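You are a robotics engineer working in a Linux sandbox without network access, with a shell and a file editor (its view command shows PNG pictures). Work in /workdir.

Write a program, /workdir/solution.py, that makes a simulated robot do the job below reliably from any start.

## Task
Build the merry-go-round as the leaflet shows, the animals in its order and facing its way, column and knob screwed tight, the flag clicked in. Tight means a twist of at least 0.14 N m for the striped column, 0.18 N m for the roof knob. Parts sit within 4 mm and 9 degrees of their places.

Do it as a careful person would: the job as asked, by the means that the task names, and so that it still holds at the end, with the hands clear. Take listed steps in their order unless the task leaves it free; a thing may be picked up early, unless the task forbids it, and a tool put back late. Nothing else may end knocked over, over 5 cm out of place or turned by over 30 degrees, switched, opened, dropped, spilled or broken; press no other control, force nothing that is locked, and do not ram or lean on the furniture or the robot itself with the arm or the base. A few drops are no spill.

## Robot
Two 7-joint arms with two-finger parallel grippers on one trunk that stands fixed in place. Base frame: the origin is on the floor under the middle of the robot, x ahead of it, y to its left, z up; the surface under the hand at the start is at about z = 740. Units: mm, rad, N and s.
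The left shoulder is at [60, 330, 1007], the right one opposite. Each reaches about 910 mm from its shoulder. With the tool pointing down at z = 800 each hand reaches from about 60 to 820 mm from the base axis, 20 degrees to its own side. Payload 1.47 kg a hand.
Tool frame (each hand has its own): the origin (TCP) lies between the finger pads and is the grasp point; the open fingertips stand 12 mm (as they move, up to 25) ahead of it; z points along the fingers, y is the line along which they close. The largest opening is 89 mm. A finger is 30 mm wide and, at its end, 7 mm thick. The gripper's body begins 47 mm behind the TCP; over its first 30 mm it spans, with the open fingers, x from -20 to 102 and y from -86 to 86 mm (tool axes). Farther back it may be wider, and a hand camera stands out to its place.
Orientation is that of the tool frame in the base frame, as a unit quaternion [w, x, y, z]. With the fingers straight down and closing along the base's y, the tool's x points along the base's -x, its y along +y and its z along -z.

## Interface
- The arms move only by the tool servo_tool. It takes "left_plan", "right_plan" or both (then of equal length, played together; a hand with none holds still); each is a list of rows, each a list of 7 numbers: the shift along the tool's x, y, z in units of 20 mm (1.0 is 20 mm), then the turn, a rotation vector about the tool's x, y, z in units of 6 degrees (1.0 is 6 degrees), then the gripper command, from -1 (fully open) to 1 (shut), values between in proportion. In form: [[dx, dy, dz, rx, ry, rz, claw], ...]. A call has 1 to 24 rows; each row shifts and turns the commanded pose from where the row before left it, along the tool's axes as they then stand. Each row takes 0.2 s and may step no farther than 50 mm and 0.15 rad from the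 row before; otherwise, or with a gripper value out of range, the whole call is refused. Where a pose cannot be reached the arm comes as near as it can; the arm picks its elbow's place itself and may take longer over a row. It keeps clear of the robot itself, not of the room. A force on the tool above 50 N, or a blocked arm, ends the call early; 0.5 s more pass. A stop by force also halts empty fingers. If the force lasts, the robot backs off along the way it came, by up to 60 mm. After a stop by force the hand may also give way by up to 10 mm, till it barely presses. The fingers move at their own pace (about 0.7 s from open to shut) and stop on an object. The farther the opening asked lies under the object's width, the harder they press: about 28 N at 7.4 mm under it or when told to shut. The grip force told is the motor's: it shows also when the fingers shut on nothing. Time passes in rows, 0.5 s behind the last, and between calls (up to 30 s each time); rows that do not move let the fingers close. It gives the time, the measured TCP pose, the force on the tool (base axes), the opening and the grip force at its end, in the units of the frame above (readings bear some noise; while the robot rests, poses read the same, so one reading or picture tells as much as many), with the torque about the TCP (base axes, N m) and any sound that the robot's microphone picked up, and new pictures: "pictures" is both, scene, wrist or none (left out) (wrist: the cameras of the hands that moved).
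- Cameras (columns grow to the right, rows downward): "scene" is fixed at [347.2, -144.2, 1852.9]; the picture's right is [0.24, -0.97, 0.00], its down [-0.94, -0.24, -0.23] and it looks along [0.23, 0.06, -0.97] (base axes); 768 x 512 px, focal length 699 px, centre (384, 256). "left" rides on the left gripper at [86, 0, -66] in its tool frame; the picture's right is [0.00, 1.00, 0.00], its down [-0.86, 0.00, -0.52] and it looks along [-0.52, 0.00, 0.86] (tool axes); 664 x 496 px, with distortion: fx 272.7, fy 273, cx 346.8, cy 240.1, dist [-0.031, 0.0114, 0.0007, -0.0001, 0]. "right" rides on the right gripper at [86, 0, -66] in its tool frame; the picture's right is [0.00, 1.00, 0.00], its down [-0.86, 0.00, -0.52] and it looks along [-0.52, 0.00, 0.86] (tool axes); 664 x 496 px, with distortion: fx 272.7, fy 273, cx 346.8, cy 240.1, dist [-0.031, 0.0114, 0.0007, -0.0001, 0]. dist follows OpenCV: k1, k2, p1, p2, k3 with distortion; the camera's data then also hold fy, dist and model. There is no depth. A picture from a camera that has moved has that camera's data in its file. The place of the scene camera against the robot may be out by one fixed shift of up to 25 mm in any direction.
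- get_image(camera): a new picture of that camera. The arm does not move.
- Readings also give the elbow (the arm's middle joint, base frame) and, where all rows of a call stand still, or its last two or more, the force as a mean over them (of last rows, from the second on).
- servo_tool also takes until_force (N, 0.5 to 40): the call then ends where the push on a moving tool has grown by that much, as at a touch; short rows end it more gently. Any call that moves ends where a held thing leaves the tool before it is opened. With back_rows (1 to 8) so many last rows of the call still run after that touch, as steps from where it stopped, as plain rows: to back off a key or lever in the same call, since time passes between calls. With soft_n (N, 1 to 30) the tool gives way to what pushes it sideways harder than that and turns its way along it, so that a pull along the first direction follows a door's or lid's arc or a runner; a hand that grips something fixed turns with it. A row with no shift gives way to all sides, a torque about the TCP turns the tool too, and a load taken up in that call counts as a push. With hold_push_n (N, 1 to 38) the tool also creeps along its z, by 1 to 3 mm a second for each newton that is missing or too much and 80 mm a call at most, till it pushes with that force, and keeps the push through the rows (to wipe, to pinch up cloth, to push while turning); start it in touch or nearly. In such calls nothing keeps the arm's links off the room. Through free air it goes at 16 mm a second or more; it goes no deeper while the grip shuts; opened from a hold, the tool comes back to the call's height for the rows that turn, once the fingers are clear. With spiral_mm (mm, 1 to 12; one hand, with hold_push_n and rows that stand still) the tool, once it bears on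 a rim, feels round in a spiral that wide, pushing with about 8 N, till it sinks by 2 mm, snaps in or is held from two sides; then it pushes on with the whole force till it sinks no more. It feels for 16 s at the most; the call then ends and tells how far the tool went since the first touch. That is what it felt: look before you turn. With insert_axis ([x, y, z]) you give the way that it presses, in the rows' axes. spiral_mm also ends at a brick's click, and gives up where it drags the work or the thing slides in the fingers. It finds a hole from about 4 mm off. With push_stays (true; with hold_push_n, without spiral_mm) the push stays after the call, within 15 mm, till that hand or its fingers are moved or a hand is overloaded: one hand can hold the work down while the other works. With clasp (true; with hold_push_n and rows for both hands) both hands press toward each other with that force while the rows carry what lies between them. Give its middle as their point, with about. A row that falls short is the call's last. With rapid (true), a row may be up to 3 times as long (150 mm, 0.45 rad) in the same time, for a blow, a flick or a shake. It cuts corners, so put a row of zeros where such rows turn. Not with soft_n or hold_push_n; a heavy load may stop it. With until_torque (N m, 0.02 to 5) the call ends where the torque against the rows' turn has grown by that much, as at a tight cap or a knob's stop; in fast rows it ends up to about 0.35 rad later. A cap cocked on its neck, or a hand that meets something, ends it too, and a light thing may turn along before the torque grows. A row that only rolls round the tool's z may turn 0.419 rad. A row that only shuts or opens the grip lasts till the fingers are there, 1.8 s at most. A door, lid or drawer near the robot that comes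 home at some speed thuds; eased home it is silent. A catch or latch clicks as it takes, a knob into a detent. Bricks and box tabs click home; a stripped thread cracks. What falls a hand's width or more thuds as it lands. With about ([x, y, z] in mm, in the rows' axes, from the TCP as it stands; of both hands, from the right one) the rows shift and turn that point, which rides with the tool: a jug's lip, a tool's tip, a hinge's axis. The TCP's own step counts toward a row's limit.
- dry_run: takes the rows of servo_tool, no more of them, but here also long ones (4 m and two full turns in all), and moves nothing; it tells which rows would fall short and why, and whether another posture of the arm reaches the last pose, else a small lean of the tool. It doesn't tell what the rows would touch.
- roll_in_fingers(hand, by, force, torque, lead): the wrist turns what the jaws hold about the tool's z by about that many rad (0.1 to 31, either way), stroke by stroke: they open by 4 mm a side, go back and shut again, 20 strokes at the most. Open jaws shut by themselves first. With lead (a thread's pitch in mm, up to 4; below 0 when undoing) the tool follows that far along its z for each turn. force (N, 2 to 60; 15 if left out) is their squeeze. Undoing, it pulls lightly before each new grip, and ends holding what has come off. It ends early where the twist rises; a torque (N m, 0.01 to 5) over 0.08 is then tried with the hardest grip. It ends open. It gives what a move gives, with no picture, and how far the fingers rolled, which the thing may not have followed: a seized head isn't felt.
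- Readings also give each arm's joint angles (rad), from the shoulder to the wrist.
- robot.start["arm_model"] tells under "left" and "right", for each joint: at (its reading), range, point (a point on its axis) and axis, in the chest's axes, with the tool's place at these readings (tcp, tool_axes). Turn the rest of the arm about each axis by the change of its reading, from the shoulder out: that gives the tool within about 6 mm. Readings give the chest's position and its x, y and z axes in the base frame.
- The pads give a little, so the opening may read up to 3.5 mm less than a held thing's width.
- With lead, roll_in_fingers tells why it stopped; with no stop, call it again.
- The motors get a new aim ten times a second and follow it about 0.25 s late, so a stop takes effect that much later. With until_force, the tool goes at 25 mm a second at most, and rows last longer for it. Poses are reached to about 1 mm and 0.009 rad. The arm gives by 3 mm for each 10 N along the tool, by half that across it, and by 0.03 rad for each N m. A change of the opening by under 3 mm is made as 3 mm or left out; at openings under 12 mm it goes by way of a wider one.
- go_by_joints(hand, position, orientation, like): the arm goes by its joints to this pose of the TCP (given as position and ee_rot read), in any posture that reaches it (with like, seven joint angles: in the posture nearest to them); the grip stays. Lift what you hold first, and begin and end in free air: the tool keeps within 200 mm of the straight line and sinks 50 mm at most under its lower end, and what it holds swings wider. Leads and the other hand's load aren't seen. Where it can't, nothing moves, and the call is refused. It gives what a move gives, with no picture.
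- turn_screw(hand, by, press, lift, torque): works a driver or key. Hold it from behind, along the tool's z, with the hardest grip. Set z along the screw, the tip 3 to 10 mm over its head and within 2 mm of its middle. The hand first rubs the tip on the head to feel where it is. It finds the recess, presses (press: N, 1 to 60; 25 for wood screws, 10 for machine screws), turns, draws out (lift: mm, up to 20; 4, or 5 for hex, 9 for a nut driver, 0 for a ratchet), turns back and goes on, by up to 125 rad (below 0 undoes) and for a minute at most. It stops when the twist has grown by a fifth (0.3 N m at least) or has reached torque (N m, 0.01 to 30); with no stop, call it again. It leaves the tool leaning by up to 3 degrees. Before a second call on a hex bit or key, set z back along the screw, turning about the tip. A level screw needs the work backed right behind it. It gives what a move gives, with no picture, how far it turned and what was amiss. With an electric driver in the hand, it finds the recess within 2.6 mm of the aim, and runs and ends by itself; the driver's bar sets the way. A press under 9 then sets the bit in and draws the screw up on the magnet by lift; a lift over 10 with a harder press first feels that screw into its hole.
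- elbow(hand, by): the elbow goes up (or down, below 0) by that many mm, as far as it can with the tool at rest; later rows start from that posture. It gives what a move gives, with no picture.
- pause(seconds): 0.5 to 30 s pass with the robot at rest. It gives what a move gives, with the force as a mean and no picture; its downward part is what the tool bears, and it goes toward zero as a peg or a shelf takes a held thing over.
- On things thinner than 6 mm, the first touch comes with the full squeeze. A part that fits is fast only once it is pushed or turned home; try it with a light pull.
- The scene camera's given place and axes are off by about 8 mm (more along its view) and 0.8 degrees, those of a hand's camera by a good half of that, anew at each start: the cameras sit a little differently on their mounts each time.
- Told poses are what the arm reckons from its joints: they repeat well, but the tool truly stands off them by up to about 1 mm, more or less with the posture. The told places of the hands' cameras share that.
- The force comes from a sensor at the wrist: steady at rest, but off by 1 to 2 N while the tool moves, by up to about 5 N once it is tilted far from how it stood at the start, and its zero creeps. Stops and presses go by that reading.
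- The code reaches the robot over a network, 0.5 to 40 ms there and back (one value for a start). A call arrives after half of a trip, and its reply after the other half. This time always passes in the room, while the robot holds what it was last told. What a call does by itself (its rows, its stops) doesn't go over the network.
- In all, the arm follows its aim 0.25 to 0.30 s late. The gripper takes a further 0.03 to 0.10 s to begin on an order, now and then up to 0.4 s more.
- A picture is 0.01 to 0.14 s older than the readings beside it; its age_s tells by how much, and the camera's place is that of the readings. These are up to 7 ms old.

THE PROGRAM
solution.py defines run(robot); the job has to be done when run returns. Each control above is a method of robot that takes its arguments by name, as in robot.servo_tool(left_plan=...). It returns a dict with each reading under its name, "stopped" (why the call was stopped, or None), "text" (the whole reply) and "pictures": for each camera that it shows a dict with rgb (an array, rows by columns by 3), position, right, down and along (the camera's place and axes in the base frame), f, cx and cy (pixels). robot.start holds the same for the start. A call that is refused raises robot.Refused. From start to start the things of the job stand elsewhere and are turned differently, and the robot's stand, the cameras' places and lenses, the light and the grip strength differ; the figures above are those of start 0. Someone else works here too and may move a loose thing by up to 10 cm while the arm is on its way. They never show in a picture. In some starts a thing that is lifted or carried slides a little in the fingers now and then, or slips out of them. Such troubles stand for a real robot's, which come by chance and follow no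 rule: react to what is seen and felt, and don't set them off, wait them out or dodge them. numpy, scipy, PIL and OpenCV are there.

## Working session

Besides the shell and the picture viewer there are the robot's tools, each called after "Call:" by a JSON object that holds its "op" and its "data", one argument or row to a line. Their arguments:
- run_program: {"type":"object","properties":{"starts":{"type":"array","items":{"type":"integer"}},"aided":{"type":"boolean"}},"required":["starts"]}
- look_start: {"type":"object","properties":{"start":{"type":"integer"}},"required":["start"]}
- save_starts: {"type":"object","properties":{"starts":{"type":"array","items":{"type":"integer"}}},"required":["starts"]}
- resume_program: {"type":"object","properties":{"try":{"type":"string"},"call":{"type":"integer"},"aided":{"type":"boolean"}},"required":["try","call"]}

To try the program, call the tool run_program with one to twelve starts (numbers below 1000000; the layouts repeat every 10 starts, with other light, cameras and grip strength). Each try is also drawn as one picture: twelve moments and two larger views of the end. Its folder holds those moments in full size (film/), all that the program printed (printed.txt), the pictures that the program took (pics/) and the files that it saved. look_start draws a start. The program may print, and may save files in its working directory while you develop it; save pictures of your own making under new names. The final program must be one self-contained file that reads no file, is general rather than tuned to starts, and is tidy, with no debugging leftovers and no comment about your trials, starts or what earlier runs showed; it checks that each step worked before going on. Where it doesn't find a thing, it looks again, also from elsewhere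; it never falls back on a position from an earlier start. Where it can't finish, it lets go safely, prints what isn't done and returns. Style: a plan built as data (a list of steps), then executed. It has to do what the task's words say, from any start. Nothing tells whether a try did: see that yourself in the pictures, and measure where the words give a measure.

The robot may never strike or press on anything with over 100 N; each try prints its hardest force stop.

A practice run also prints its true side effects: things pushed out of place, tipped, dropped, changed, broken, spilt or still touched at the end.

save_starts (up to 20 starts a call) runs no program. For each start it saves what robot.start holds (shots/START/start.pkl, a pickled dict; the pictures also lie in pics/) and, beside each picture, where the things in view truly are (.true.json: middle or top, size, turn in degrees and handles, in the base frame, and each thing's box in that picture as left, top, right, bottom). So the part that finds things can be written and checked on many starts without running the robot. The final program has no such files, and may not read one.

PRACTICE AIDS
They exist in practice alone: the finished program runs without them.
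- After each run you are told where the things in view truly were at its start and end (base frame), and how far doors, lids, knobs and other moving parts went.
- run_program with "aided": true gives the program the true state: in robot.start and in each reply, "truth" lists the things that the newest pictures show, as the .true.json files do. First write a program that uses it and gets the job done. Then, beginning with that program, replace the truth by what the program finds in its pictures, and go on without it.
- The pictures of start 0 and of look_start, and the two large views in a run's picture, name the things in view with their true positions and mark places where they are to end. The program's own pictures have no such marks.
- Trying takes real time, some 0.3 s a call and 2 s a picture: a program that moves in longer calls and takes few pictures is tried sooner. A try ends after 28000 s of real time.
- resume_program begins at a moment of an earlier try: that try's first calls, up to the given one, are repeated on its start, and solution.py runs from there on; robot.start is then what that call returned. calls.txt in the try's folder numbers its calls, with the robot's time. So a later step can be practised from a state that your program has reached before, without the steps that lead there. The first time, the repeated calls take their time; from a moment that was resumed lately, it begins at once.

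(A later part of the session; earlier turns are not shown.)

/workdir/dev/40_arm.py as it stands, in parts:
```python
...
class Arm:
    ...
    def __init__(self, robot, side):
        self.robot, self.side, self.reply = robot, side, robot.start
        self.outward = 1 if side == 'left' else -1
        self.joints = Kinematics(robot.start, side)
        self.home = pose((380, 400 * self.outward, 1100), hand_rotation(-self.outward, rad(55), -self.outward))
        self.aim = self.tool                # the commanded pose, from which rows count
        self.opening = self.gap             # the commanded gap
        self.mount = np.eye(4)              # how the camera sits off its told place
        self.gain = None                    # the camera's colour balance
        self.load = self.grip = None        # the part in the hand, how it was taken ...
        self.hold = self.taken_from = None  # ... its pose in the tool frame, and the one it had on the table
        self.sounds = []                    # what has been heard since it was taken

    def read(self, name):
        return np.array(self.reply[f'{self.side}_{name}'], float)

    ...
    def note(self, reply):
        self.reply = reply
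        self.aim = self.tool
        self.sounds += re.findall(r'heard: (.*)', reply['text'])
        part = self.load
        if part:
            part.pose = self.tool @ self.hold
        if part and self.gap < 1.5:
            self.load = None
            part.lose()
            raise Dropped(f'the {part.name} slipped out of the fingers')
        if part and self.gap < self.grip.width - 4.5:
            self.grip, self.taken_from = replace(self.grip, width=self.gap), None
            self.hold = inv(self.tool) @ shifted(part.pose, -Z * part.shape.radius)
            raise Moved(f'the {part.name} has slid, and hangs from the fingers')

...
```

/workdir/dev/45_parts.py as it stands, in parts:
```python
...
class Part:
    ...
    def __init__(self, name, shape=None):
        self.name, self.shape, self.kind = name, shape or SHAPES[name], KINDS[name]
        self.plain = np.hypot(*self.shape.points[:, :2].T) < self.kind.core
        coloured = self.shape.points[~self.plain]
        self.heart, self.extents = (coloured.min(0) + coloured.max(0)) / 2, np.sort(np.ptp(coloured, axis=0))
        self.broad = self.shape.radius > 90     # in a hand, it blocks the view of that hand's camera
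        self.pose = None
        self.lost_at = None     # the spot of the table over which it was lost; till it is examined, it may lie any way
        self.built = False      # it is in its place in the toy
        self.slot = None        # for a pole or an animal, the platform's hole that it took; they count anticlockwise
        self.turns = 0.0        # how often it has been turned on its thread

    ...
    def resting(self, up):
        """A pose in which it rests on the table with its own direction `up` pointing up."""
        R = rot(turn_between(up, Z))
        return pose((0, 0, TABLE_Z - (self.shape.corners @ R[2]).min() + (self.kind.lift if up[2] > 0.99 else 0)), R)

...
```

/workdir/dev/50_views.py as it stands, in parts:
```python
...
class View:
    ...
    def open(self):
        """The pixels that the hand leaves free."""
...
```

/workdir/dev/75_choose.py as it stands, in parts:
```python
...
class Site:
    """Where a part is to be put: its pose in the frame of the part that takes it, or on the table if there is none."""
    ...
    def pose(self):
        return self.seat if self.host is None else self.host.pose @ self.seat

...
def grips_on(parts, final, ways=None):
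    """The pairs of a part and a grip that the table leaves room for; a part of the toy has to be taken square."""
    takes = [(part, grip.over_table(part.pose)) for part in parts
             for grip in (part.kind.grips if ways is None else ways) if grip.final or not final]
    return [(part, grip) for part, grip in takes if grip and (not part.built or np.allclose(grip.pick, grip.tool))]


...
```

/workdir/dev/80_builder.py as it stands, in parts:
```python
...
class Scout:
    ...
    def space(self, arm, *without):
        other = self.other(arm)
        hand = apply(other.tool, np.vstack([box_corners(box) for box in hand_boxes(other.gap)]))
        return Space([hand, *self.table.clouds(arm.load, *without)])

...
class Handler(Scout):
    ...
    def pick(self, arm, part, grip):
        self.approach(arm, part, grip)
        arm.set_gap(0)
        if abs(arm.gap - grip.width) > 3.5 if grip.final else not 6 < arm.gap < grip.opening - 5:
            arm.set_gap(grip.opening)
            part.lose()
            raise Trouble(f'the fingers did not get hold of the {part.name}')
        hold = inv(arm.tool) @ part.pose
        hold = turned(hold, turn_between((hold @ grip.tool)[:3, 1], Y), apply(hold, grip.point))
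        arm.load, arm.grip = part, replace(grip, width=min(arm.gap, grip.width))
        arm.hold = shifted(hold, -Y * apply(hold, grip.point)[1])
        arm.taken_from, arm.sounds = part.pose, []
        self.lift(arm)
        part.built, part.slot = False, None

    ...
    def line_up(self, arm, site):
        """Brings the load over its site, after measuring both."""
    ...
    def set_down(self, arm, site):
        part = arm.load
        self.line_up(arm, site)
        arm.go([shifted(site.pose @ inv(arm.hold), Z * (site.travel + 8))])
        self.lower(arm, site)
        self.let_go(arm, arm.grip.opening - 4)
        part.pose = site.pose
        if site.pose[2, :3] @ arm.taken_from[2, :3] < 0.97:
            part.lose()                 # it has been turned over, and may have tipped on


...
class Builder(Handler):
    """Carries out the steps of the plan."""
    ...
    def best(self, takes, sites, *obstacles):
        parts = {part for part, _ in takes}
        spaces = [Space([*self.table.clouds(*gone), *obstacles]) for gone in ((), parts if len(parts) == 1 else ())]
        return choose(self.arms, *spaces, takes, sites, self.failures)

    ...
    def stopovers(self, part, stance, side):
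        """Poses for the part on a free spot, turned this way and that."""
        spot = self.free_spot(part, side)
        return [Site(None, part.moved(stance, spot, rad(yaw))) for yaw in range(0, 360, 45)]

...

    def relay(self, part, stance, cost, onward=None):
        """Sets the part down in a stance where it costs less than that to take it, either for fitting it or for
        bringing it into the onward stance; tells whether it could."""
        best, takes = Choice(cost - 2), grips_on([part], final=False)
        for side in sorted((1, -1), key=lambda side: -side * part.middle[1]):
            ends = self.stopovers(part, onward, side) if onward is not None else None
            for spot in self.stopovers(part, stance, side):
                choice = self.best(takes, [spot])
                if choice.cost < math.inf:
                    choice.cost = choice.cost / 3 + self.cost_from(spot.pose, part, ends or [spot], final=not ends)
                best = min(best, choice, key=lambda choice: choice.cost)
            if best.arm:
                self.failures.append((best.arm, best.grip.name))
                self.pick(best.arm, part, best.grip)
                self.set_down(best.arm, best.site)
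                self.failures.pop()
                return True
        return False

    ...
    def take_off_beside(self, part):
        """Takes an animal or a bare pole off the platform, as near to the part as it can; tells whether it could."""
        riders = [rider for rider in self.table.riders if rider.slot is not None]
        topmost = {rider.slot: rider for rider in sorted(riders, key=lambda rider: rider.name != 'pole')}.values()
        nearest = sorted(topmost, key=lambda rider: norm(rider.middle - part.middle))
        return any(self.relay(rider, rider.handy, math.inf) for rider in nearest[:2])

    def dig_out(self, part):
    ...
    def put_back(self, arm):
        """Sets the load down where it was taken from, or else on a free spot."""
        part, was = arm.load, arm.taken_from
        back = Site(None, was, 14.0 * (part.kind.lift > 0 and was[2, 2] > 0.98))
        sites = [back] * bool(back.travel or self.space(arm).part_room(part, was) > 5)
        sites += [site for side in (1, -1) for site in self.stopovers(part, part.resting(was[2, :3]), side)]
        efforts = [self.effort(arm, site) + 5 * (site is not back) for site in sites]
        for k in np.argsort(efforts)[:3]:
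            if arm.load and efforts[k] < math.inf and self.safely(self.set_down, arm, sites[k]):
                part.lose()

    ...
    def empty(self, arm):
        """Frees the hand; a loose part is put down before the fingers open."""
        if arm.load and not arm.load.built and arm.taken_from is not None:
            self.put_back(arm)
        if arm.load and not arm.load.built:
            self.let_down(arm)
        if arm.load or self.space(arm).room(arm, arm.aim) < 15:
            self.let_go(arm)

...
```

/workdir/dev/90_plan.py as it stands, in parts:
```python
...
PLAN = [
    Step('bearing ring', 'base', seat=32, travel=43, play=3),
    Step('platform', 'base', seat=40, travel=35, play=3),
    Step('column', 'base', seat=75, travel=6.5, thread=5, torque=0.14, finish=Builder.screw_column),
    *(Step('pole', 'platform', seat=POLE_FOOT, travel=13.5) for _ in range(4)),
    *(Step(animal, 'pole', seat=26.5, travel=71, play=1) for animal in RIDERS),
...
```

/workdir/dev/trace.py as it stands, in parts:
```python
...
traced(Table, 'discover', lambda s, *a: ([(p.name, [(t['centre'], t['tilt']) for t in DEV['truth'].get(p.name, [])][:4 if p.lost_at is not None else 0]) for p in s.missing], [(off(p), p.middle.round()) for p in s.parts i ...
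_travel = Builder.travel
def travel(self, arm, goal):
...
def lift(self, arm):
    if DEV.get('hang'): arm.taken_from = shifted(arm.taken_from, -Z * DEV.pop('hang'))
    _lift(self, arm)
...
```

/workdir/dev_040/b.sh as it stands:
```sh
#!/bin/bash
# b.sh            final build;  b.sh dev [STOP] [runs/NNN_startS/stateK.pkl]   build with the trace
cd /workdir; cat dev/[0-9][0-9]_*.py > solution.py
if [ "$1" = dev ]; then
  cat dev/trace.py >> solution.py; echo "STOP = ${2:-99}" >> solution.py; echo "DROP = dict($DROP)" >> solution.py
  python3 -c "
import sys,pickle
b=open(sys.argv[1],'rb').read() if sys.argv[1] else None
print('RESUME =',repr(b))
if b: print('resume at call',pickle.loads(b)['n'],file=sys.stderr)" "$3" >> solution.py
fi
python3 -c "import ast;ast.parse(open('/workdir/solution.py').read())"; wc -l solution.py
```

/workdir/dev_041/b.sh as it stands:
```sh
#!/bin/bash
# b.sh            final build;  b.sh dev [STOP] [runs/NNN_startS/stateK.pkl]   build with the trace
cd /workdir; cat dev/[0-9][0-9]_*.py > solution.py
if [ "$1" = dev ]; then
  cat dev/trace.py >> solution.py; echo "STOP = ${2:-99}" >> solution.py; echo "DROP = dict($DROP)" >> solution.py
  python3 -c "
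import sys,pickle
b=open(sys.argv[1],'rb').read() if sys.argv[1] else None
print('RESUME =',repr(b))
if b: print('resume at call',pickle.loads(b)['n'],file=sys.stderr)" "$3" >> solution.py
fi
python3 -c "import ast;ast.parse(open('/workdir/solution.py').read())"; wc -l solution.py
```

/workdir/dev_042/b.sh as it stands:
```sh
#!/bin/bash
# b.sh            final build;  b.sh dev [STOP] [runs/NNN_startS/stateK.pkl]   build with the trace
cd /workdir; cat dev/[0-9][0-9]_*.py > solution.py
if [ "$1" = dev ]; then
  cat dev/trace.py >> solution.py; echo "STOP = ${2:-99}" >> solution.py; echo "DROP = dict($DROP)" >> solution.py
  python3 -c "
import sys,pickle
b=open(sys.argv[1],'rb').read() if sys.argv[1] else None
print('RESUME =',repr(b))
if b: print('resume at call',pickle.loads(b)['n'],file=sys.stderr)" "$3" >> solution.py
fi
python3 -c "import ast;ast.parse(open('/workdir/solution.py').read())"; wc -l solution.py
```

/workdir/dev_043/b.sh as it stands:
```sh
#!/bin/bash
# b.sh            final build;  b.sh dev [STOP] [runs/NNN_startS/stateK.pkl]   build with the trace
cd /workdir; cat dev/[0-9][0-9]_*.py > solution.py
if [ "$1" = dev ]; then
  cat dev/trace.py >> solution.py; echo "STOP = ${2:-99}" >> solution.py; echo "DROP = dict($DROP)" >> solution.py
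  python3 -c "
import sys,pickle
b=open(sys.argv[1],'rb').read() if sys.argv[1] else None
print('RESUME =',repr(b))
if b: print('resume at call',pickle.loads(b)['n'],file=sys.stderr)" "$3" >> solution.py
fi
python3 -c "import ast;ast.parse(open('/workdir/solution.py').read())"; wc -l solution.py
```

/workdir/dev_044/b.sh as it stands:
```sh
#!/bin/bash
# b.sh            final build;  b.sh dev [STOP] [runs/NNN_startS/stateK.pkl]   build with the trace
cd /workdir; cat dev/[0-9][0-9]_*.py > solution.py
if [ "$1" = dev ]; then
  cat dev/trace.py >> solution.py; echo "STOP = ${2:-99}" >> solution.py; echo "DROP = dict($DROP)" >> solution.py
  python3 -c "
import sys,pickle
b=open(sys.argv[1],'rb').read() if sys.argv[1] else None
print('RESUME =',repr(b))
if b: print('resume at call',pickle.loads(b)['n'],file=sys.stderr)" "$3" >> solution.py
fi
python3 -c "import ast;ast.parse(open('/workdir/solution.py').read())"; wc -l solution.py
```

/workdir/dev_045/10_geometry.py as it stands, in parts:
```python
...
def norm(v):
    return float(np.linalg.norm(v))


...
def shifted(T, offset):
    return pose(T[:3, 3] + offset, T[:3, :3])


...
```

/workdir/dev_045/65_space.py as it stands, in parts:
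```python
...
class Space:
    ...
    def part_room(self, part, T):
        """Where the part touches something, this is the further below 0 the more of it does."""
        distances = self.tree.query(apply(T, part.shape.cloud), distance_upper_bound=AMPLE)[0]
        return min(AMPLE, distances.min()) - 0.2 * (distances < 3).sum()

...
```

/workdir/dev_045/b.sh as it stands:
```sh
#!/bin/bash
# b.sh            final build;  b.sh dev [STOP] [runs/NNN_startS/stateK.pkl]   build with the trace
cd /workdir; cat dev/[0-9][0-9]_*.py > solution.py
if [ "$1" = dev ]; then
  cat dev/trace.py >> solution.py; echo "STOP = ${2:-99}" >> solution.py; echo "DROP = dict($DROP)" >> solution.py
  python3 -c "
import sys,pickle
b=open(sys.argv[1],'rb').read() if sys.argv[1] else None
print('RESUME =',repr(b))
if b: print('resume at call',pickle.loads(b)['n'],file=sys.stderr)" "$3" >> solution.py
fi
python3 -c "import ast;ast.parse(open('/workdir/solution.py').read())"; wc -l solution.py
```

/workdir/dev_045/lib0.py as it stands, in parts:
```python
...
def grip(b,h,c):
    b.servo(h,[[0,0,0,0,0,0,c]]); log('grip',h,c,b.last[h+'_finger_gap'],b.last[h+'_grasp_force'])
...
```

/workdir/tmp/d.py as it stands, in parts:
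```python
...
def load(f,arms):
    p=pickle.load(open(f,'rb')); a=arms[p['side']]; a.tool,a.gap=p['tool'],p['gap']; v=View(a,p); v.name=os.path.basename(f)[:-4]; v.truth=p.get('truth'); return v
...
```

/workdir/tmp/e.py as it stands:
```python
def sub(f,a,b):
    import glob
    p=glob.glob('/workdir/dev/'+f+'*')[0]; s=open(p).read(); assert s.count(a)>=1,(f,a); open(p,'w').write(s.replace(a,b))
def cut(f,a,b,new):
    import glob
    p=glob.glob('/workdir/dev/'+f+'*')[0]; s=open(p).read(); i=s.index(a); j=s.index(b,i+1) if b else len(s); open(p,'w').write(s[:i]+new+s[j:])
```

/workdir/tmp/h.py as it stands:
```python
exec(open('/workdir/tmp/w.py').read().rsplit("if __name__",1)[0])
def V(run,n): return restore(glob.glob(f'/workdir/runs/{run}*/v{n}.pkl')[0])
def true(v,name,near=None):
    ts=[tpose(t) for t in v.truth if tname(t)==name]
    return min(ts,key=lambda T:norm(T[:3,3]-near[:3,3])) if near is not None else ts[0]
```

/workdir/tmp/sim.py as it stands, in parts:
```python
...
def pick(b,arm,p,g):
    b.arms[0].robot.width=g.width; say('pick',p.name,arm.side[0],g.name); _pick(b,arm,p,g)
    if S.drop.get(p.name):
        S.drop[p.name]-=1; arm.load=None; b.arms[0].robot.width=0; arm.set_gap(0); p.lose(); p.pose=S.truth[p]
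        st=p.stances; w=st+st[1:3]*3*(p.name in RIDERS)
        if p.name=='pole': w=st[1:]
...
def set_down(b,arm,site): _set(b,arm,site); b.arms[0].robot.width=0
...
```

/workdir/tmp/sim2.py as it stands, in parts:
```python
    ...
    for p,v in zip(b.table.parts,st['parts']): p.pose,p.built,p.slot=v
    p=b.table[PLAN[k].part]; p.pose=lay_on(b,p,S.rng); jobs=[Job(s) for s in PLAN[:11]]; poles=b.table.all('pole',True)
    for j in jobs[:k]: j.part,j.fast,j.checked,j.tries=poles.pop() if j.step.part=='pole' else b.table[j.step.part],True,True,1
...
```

```bash
cd /workdir && grep -n "taken_from" tmp/sim.py tmp/pl.py tmp/g1.py tmp/h.py tmp/k4.py 2>/dev/null | cut -c1-200; python3 - <<'E'
import sys; sys.path.insert(0,'tmp')
from e import *
sub('40',"""        self.load = self.grip = None        # the part in the hand, how it was taken ...
        self.hold = self.taken_from = None  # ... its pose in the tool frame, and the one it had on the table
""","""        self.load = self.grip = None        # the part in the hand, how it was taken ...
        self.hold = None                    # ... and its pose in the tool frame
""")
sub('40',"self.grip, self.taken_from = replace(self.grip, width=self.gap), None","self.grip, part.source = replace(self.grip, width=self.gap), None")
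sub('45',"""        self.built = False      # it is""","""        self.source = None      # the site that it was last taken from, as long as it could be put back there
        self.built = False      # it is""")
sub('80',"arm.taken_from, arm.sounds = part.pose, []","arm.sounds, part.source = [], Site(None, part.pose, 14.0 * part.racked)")
sub('80',"""        part = arm.load
        self.line_up(arm, site)
""","""        part, up = arm.load, arm.load.source.pose[2, :3]
        self.line_up(arm, site)
""")
sub('80',"site.pose[2, :3] @ arm.taken_from[2, :3] < 0.97","site.pose[2, :3] @ up < 0.97")
sub('80',"""        part, was = arm.load, arm.taken_from
        back = Site(None, was, 14.0 * (part.kind.lift > 0 and was[2, 2] > 0.98))
        sites = [back] * bool(back.travel or self.space(arm).part_room(part, was) > 5)
        sites += [site for side in (1, -1) for site in self.stopovers(part, part.resting(was[2, :3]), side)]
""","""        part, back = arm.load, arm.load.source
        sites = [back] * bool(back.travel or self.space(arm).part_room(part, back.pose) > 5)
        sites += [site for side in (1, -1) for site in self.stopovers(part, part.resting(back.pose[2, :3]), side)]
""")
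sub('80',"not arm.load.built and arm.taken_from is not None:","not arm.load.built and arm.load.source:")
sub('80','''    def relay(self, part, stance''','''    def shunt(self, choice):
        """Carries a part to a site beside the toy; tells whether the choice has an arm for that."""
        if choice.arm:
            self.failures.append((choice.arm, choice.grip.name))
            self.pick(choice.arm, choice.part, choice.grip)
            self.set_down(choice.arm, choice.site)
            self.failures.pop()
        return bool(choice.arm)

    def relay(self, part, stance''')
sub('80',"""            if best.arm:
                self.failures.append((best.arm, best.grip.name))
                self.pick(best.arm, part, best.grip)
                self.set_down(best.arm, best.site)
                self.failures.pop()
                return True
""","""            if self.shunt(best):
                return True
""")
sub('80',"""        nearest = sorted(topmost, key=lambda rider: norm(rider.middle - part.middle))
        return any(self.relay(rider, rider.handy, math.inf) for rider in nearest[:2])
""","""        for rider in sorted(topmost, key=lambda rider: norm(rider.middle - part.middle))[:2]:
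            to_holder = self.best(grips_on([rider], True), [rider.source] * bool(rider.source.travel))
            if self.shunt(to_holder) or self.relay(rider, rider.handy, math.inf):
                return True
        return False
""")
sub('trace',"if DEV.get('hang'): arm.taken_from = shifted(arm.taken_from, -Z * DEV.pop('hang'))","if DEV.get('hang'): arm.load.source.seat = shifted(arm.taken_from, -Z * DEV.pop('hang'))")
sub('trace',"_travel = Builder.travel","Arm.taken_from = property(lambda a: a.load.source.seat if a.load and a.load.source else None)\n_travel = Builder.travel")
E
cat tmp/sim.py | cut -c1-260 | head -120
```

```text
# paper simulator: sim.py MODE seeds...   MODE letters: f = full motion, m = parts moved, d = drops, v = verbose
import os; os.environ['UPTO']='99'
exec(open('/workdir/tmp/d.py').read())
import traceback
MODE=sys.argv[1]
RUNS={0:'034_start30',1:'031_start1',2:'034_start32',3:'030_start3',4:'030_start4',5:'034_start35',6:'034_start36',7:'034_start47',8:'031_start8',9:'034_start39'}
S=types.SimpleNamespace()
class Refused(Exception): pass
LIM=np.array([[-3.054,3.054],[-2.02,2.05],[-3.054,3.054],[0.4,3.15],[-3.054,3.054],[-1.65,3.1],[-3.054,3.054]])
def track(K,q,T):
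    q=q.copy()
    for i in range(12):
        F,points,axes=K.forward(q[None]); e=np.r_[(T[:3,3]-F[0,:3,3])/200,rotvec(T@inv(F[0]))]
        if norm(e)<3e-3: return q,True
        J=np.c_[np.cross(axes[0],F[0,:3,3]-points[0])/200,axes[0]]
        q=np.clip(q+np.linalg.solve(J@J.T+1e-3*np.eye(7),J@e),*LIM.T)
    return q,norm(e)<0.02
class Paper:
    Refused=Refused
    def __init__(s,start):
        s.start=start; s.r=dict(start); s.K={k:Kinematics(start,k) for k in ('left','right')}; s.width=0; s.rows=0
        s.T={k:pose(start[k+'_position'],Rotation.from_quat(np.roll(start[k+'_ee_rot'],-1)).as_matrix()) for k in s.K}
    def put(s,k,T,q,text=''):
        s.T[k]=T; s.r=dict(s.r,text=text,stopped=None); s.r[k+'_position']=T[:3,3]; s.r[k+'_ee_rot']=np.roll(Rotation.from_matrix(T[:3,:3]).as_quat(),1); s.r[k+'_joint angles']=q
        s.r[k+'_elbow']=s.K[k].forward(np.array([q]))[1][0,3]; return s.r
    def play(s,kw,real):
        k='left' if 'left_plan' in kw else 'right'; T=s.T[k]; q=np.array(s.r[k+'_joint angles']); short=False; rows=kw[k+'_plan']
        if not 0<len(rows)<25: raise Refused('rows')
        for n,row in enumerate(rows):
            row=np.array(row)
            if real and (norm(row[:3])*20>50.01 or norm(row[3:6])*rad(6)>0.1501): raise Refused('step')
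            N=T@pose(row[:3]*20,rot(row[3:6]*rad(6)))
            if 'f' in MODE:
                for P in line(T,N,50): q,ok=track(s.K[k],q,P); short|=not ok
            T=N
        if 'f' not in MODE: q=s.K[k].solve([T])[0][0]
        return k,T,q,short
    def dry_run(s,**kw): return dict(text='would fall short' if s.play(kw,0)[3] else 'ok')
    def servo_tool(s,**kw):
        if kw.get('until_force')==3: return dict(s.r,stopped='force')
        k,T,q,short=s.play(kw,1); s.rows+=len(kw[k+'_plan'])
        if short: T=s.K[k].forward(q[None])[0][0]; say('SHORT',k)
        r=s.put(k,T,q,'out of reach' if short else 'heard: snap' if kw.get('until_force')==12 else '')
        want=(1-kw[k+'_plan'][-1][6])/2*FULL_GAP; r[k+'_finger_gap']=max(want,s.width) if want<1 else want; return r
    def elbow(s,hand,by):
        q=s.K[hand].solve([s.T[hand]])[0][0]; old=np.array(s.r[hand+'_joint angles']); q[6]=old[6]+wrap(q[6]-old[6])
        return s.put(hand,s.T[hand],q if np.abs(q-old)[4:].max()<1.5 and abs(q[6])<3.05 else old)
    def go_by_joints(s,hand,position,orientation,like): say('swing'); return s.put(hand,pose(position,Rotation.from_quat(np.roll(orientation,-1)).as_matrix()),np.array(like))
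    def roll_in_fingers(s,hand,**k):
        r=s.put(hand,shifted(s.T[hand],-5*Z),s.r[hand+'_joint angles'],'fingers rolled: 30 rose to the torque'); r[hand+'_finger_gap']=45; return r
def say(*a):
    S.log.append(' '.join(map(str,a)))
    if 'v' in MODE: print('   ',*a,flush=True)
PIC=np.zeros((496,664,3),np.float32)
def look(arm):
    v=View.__new__(View); v.arm,v.tool,v.gap=arm,arm.tool,arm.gap; v.raw=PIC; v.K=np.array([[273,0,340],[0,273,245],[0,0,1.]]); v.distortion=np.zeros(5)
    v.told=arm.tool@pose(CAMERA,np.c_[(0,1,0),(-.857,0,-.515),(-.515,0,.857)]); return v
Arm.look=look
def discover(tab,views):
    for p in tab.missing:
        if p in S.truth and views: p.pose=S.truth[p]
Table.discover=discover; Table.relocate=lambda *a:True; Table.review=Table.check_neighbours=lambda *a:None; Table.track_toy=lambda *a,**k:True; Table.track_upright=lambda *a:0.9; Table.track_load=lambda *a:(0,0)
Builder.starts_thread=lambda *a:True
Builder.confirm_animals=lambda *a:None
_lose=Part.lose
def lose(p):
    if p.pose is not None: S.truth[p]=p.pose
    _lose(p)
Part.lose=lose
def scatter(tab,p,near,radius,stances):
    for _ in range(300):
        spot=near+radius*np.sqrt(S.rng.random())*level(S.rng.random()*7); T=p.moved(stances[S.rng.integers(len(stances))],spot,S.rng.random()*7 if len(stances)>1 or radius>100 else 0)
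        pts=np.vstack(tab.clouds(p)); pts=pts[pts[:,2]<800]
        if 280<spot[0]<880 and abs(spot[1])<640 and cKDTree(pts[:,:2]).query(apply(T,p.shape.cloud)[:,:2])[0].min()>5 and apply(inv(tab['leaflet'].pose),spot)[0]<0 or spot[1]>300 and spot[0]<880 and cKDTree(pts[:,:2]).query(apply(T,p.shape.cloud)[:,:2])[0].min
    return p.pose
def fmt(p): return 'lost' if p.pose is None else f'{p.middle[:2].round()} up{p.pose[2,:3].round(1)} z{round(np.degrees(heading(p.pose[:,2])))} x{round(np.degrees(heading(p.pose[:,0])))}'
_pick=Builder.pick
def pick(b,arm,p,g):
    b.arms[0].robot.width=g.width; say('pick',p.name,arm.side[0],g.name); _pick(b,arm,p,g)
    if S.drop.get(p.name):
        S.drop[p.name]-=1; arm.load=None; b.arms[0].robot.width=0; arm.set_gap(0); p.lose(); p.pose=S.truth[p]
        st=p.stances; w=st+st[1:3]*3*(p.name in RIDERS)
        if p.name=='pole': w=st[1:]
        if p.name=='column': w=st[:1]
        p.pose=scatter(b.table,p,p.middle,220,w); say('DROP',p.name,fmt(p)); p.lose(); raise Dropped('dropped')
Builder.pick=pick
def wrapped(name,f=lambda *a:''):
    g=getattr(Builder,name)
    def h(b,*a):
        r=g(b,*a); say(name,f(r,*a)); return r
    setattr(Builder,name,h)
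wrapped('spin',lambda r,a:round(np.degrees(a))); wrapped('haul',lambda r,p:r); wrapped('relay',lambda r,p,*a:f'{r} {fmt(p)}'); wrapped('arrange',lambda r,t,s:f'{s.part} {r.cost:.1f}')
_set=Builder.set_down
def set_down(b,arm,site): _set(b,arm,site); b.arms[0].robot.width=0
Builder.set_down=set_down
_servo=Arm.servo
def servo(arm,poses,**k):
    b=S.b
    if 'f' in MODE and len(poses)>2 and 'hold_push_n' not in k and k.get('until_force') not in (12,3):
        sp=b.space(arm); room=min(sp.hand_room(T,max(arm.gap,1)) for T in trail([arm.aim,*poses],8))
        if room<1.5:
            T=min(poses,key=lambda T:sp.hand_room(T,max(arm.gap,1))); d,n=min((box_distances(hand_boxes(arm.gap),apply(inv(T),apply(p.pose,p.shape.cloud)).T).min(),p.name) for p in b.table.parts if p.pose is not None and p is not arm.load)
            if room!=0 and not (n=='crown ring' and b.table['flag'].built): say('CLOSE',round(room,1),arm.side,T[:3,3].round(),n,round(d,1),[round(sp.hand_room(T,max(arm.gap,1))) for T in poses])
    if arm.load and not k: S.high+=[(arm.load.name,underside(arm,T)-TABLE_Z) for T in poses]
    return _servo(arm,poses,**k)
Arm.servo=servo
_glide=Builder.glide
def glide(b,arm,goal):
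    r=_glide(b,arm,goal)
    if not r and 'g' in MODE:
        sp=b.space(arm); f=lambda T:f'{T[:3,3].round()} z{T[:3,2].round(1)} x{T[:3,0].round(1)} q{arm.joints.solve([T])[0][0].round(1)} s{arm.joints.solve([T])[1][0]:.1f} room {sp.room(arm,T):.0f} up {[len(list(ways_up(arm,T,z,sp))) for z in FLOORS]}'
        say('NOGLIDE routes',len(list(routes(arm,goal,sp,[]))),'q',arm.read('joint angles').round(1),'\n      from',f(arm.aim),'\n      to',f(goal))
    return r
Builder.glide=glide
def print(*a,**k): 
    import builtins
    if k.pop('flush',0): builtins.print(*a,flush=True)
    else: say('MSG',*a)
for seed in map(int,sys.argv[2:]):
    lay=seed%10; S.rng=np.random.default_rng(seed); S.log=[]; S.truth={}; S.high=[]; t0=time.time()
```

```bash
cd /workdir && python3 - <<'E'
p='tmp/sim2.py'; s=open(p).read()
s=s.replace("    p=b.table[PLAN[k].part]; p.pose","    for p,v in zip(b.table.parts,pickle.load(open(f'/workdir/runs/044_start{110+lay}/state3.pkl','rb'))['parts']): p.source=Site(None,v[0],14.*(p.name=='pole'))\n    p=b.table[PLAN[k].part]; p.pose")
open(p,'w').write(s)
E
export OMP_NUM_THREADS=1; (timeout 550 python3 tmp/sim2.py f 31 35 39 > tmp/o1.txt 2>&1 &) ; timeout 550 python3 tmp/sim2.py f 33 37 43 > tmp/o2.txt 2>&1; sleep 20; cat tmp/o1.txt tmp/o2.txt | cut -c1-700
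```

```text
31 lion ok [1, 2, 3, 0] spin 79 | pick elephant | pick pole | pick lion | haul True | MSG the lion lay hemmed in on the platform | pick pole | pick elephant | spin 45 | pick lion 109s
35 lion ok [3, 0, 1, 2] spin 90 | pick lion | CLOSE -3.0 left [559.  15. 839.] elephant -3.4 [-3, -3, -2,  | pick lion 45s
39 lion ok [3, 0, 1, 2] spin -55 | pick elephant | pick lion | haul True | MSG the lion lay hemmed in on the platform | pick elephant | pick lion | pick lion 64s
33 elephant ok [2, 3, 0, 1] haul True | pick elephant | pick rabbit | spin 90 | pick lion 58s
37 elephant ok [2, 3, 0, 1] pick elephant | pick elephant | pick rabbit | pick lion 16s
43 lion ok [2, 3, 0, 1] spin -90 | spin -69 | pick pony | haul True | MSG the lion lay hemmed in on the platform | pick pony | pick lion 135s
```

```bash
cd /workdir && dev/b.sh && awk 'length>120' solution.py | head; python3 -m pyflakes solution.py 2>/dev/null | head; DROP='L0="lion@,pony_",L1="rabbit@,elephant-",L2="lion_",L3="elephant@,rabbit-",L4="pony@,lion-",L5="lion@",L6="rabbit_",L7="lion@",L8="elephant_",L9="rabbit@,pony-"' dev/b.sh dev && rm -rf dev_047 && cp -r dev dev_047; pgrep -fa python | head; free -m; df -h /workdir | tail -1
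```

```text
2563 solution.py
2733 solution.py
               total        used        free      shared  buff/cache   available
Mem:            3984         441        3082          13         734        3542
Swap:              0           0           0
/dev/vda        252G   20G   62G  25% /
```

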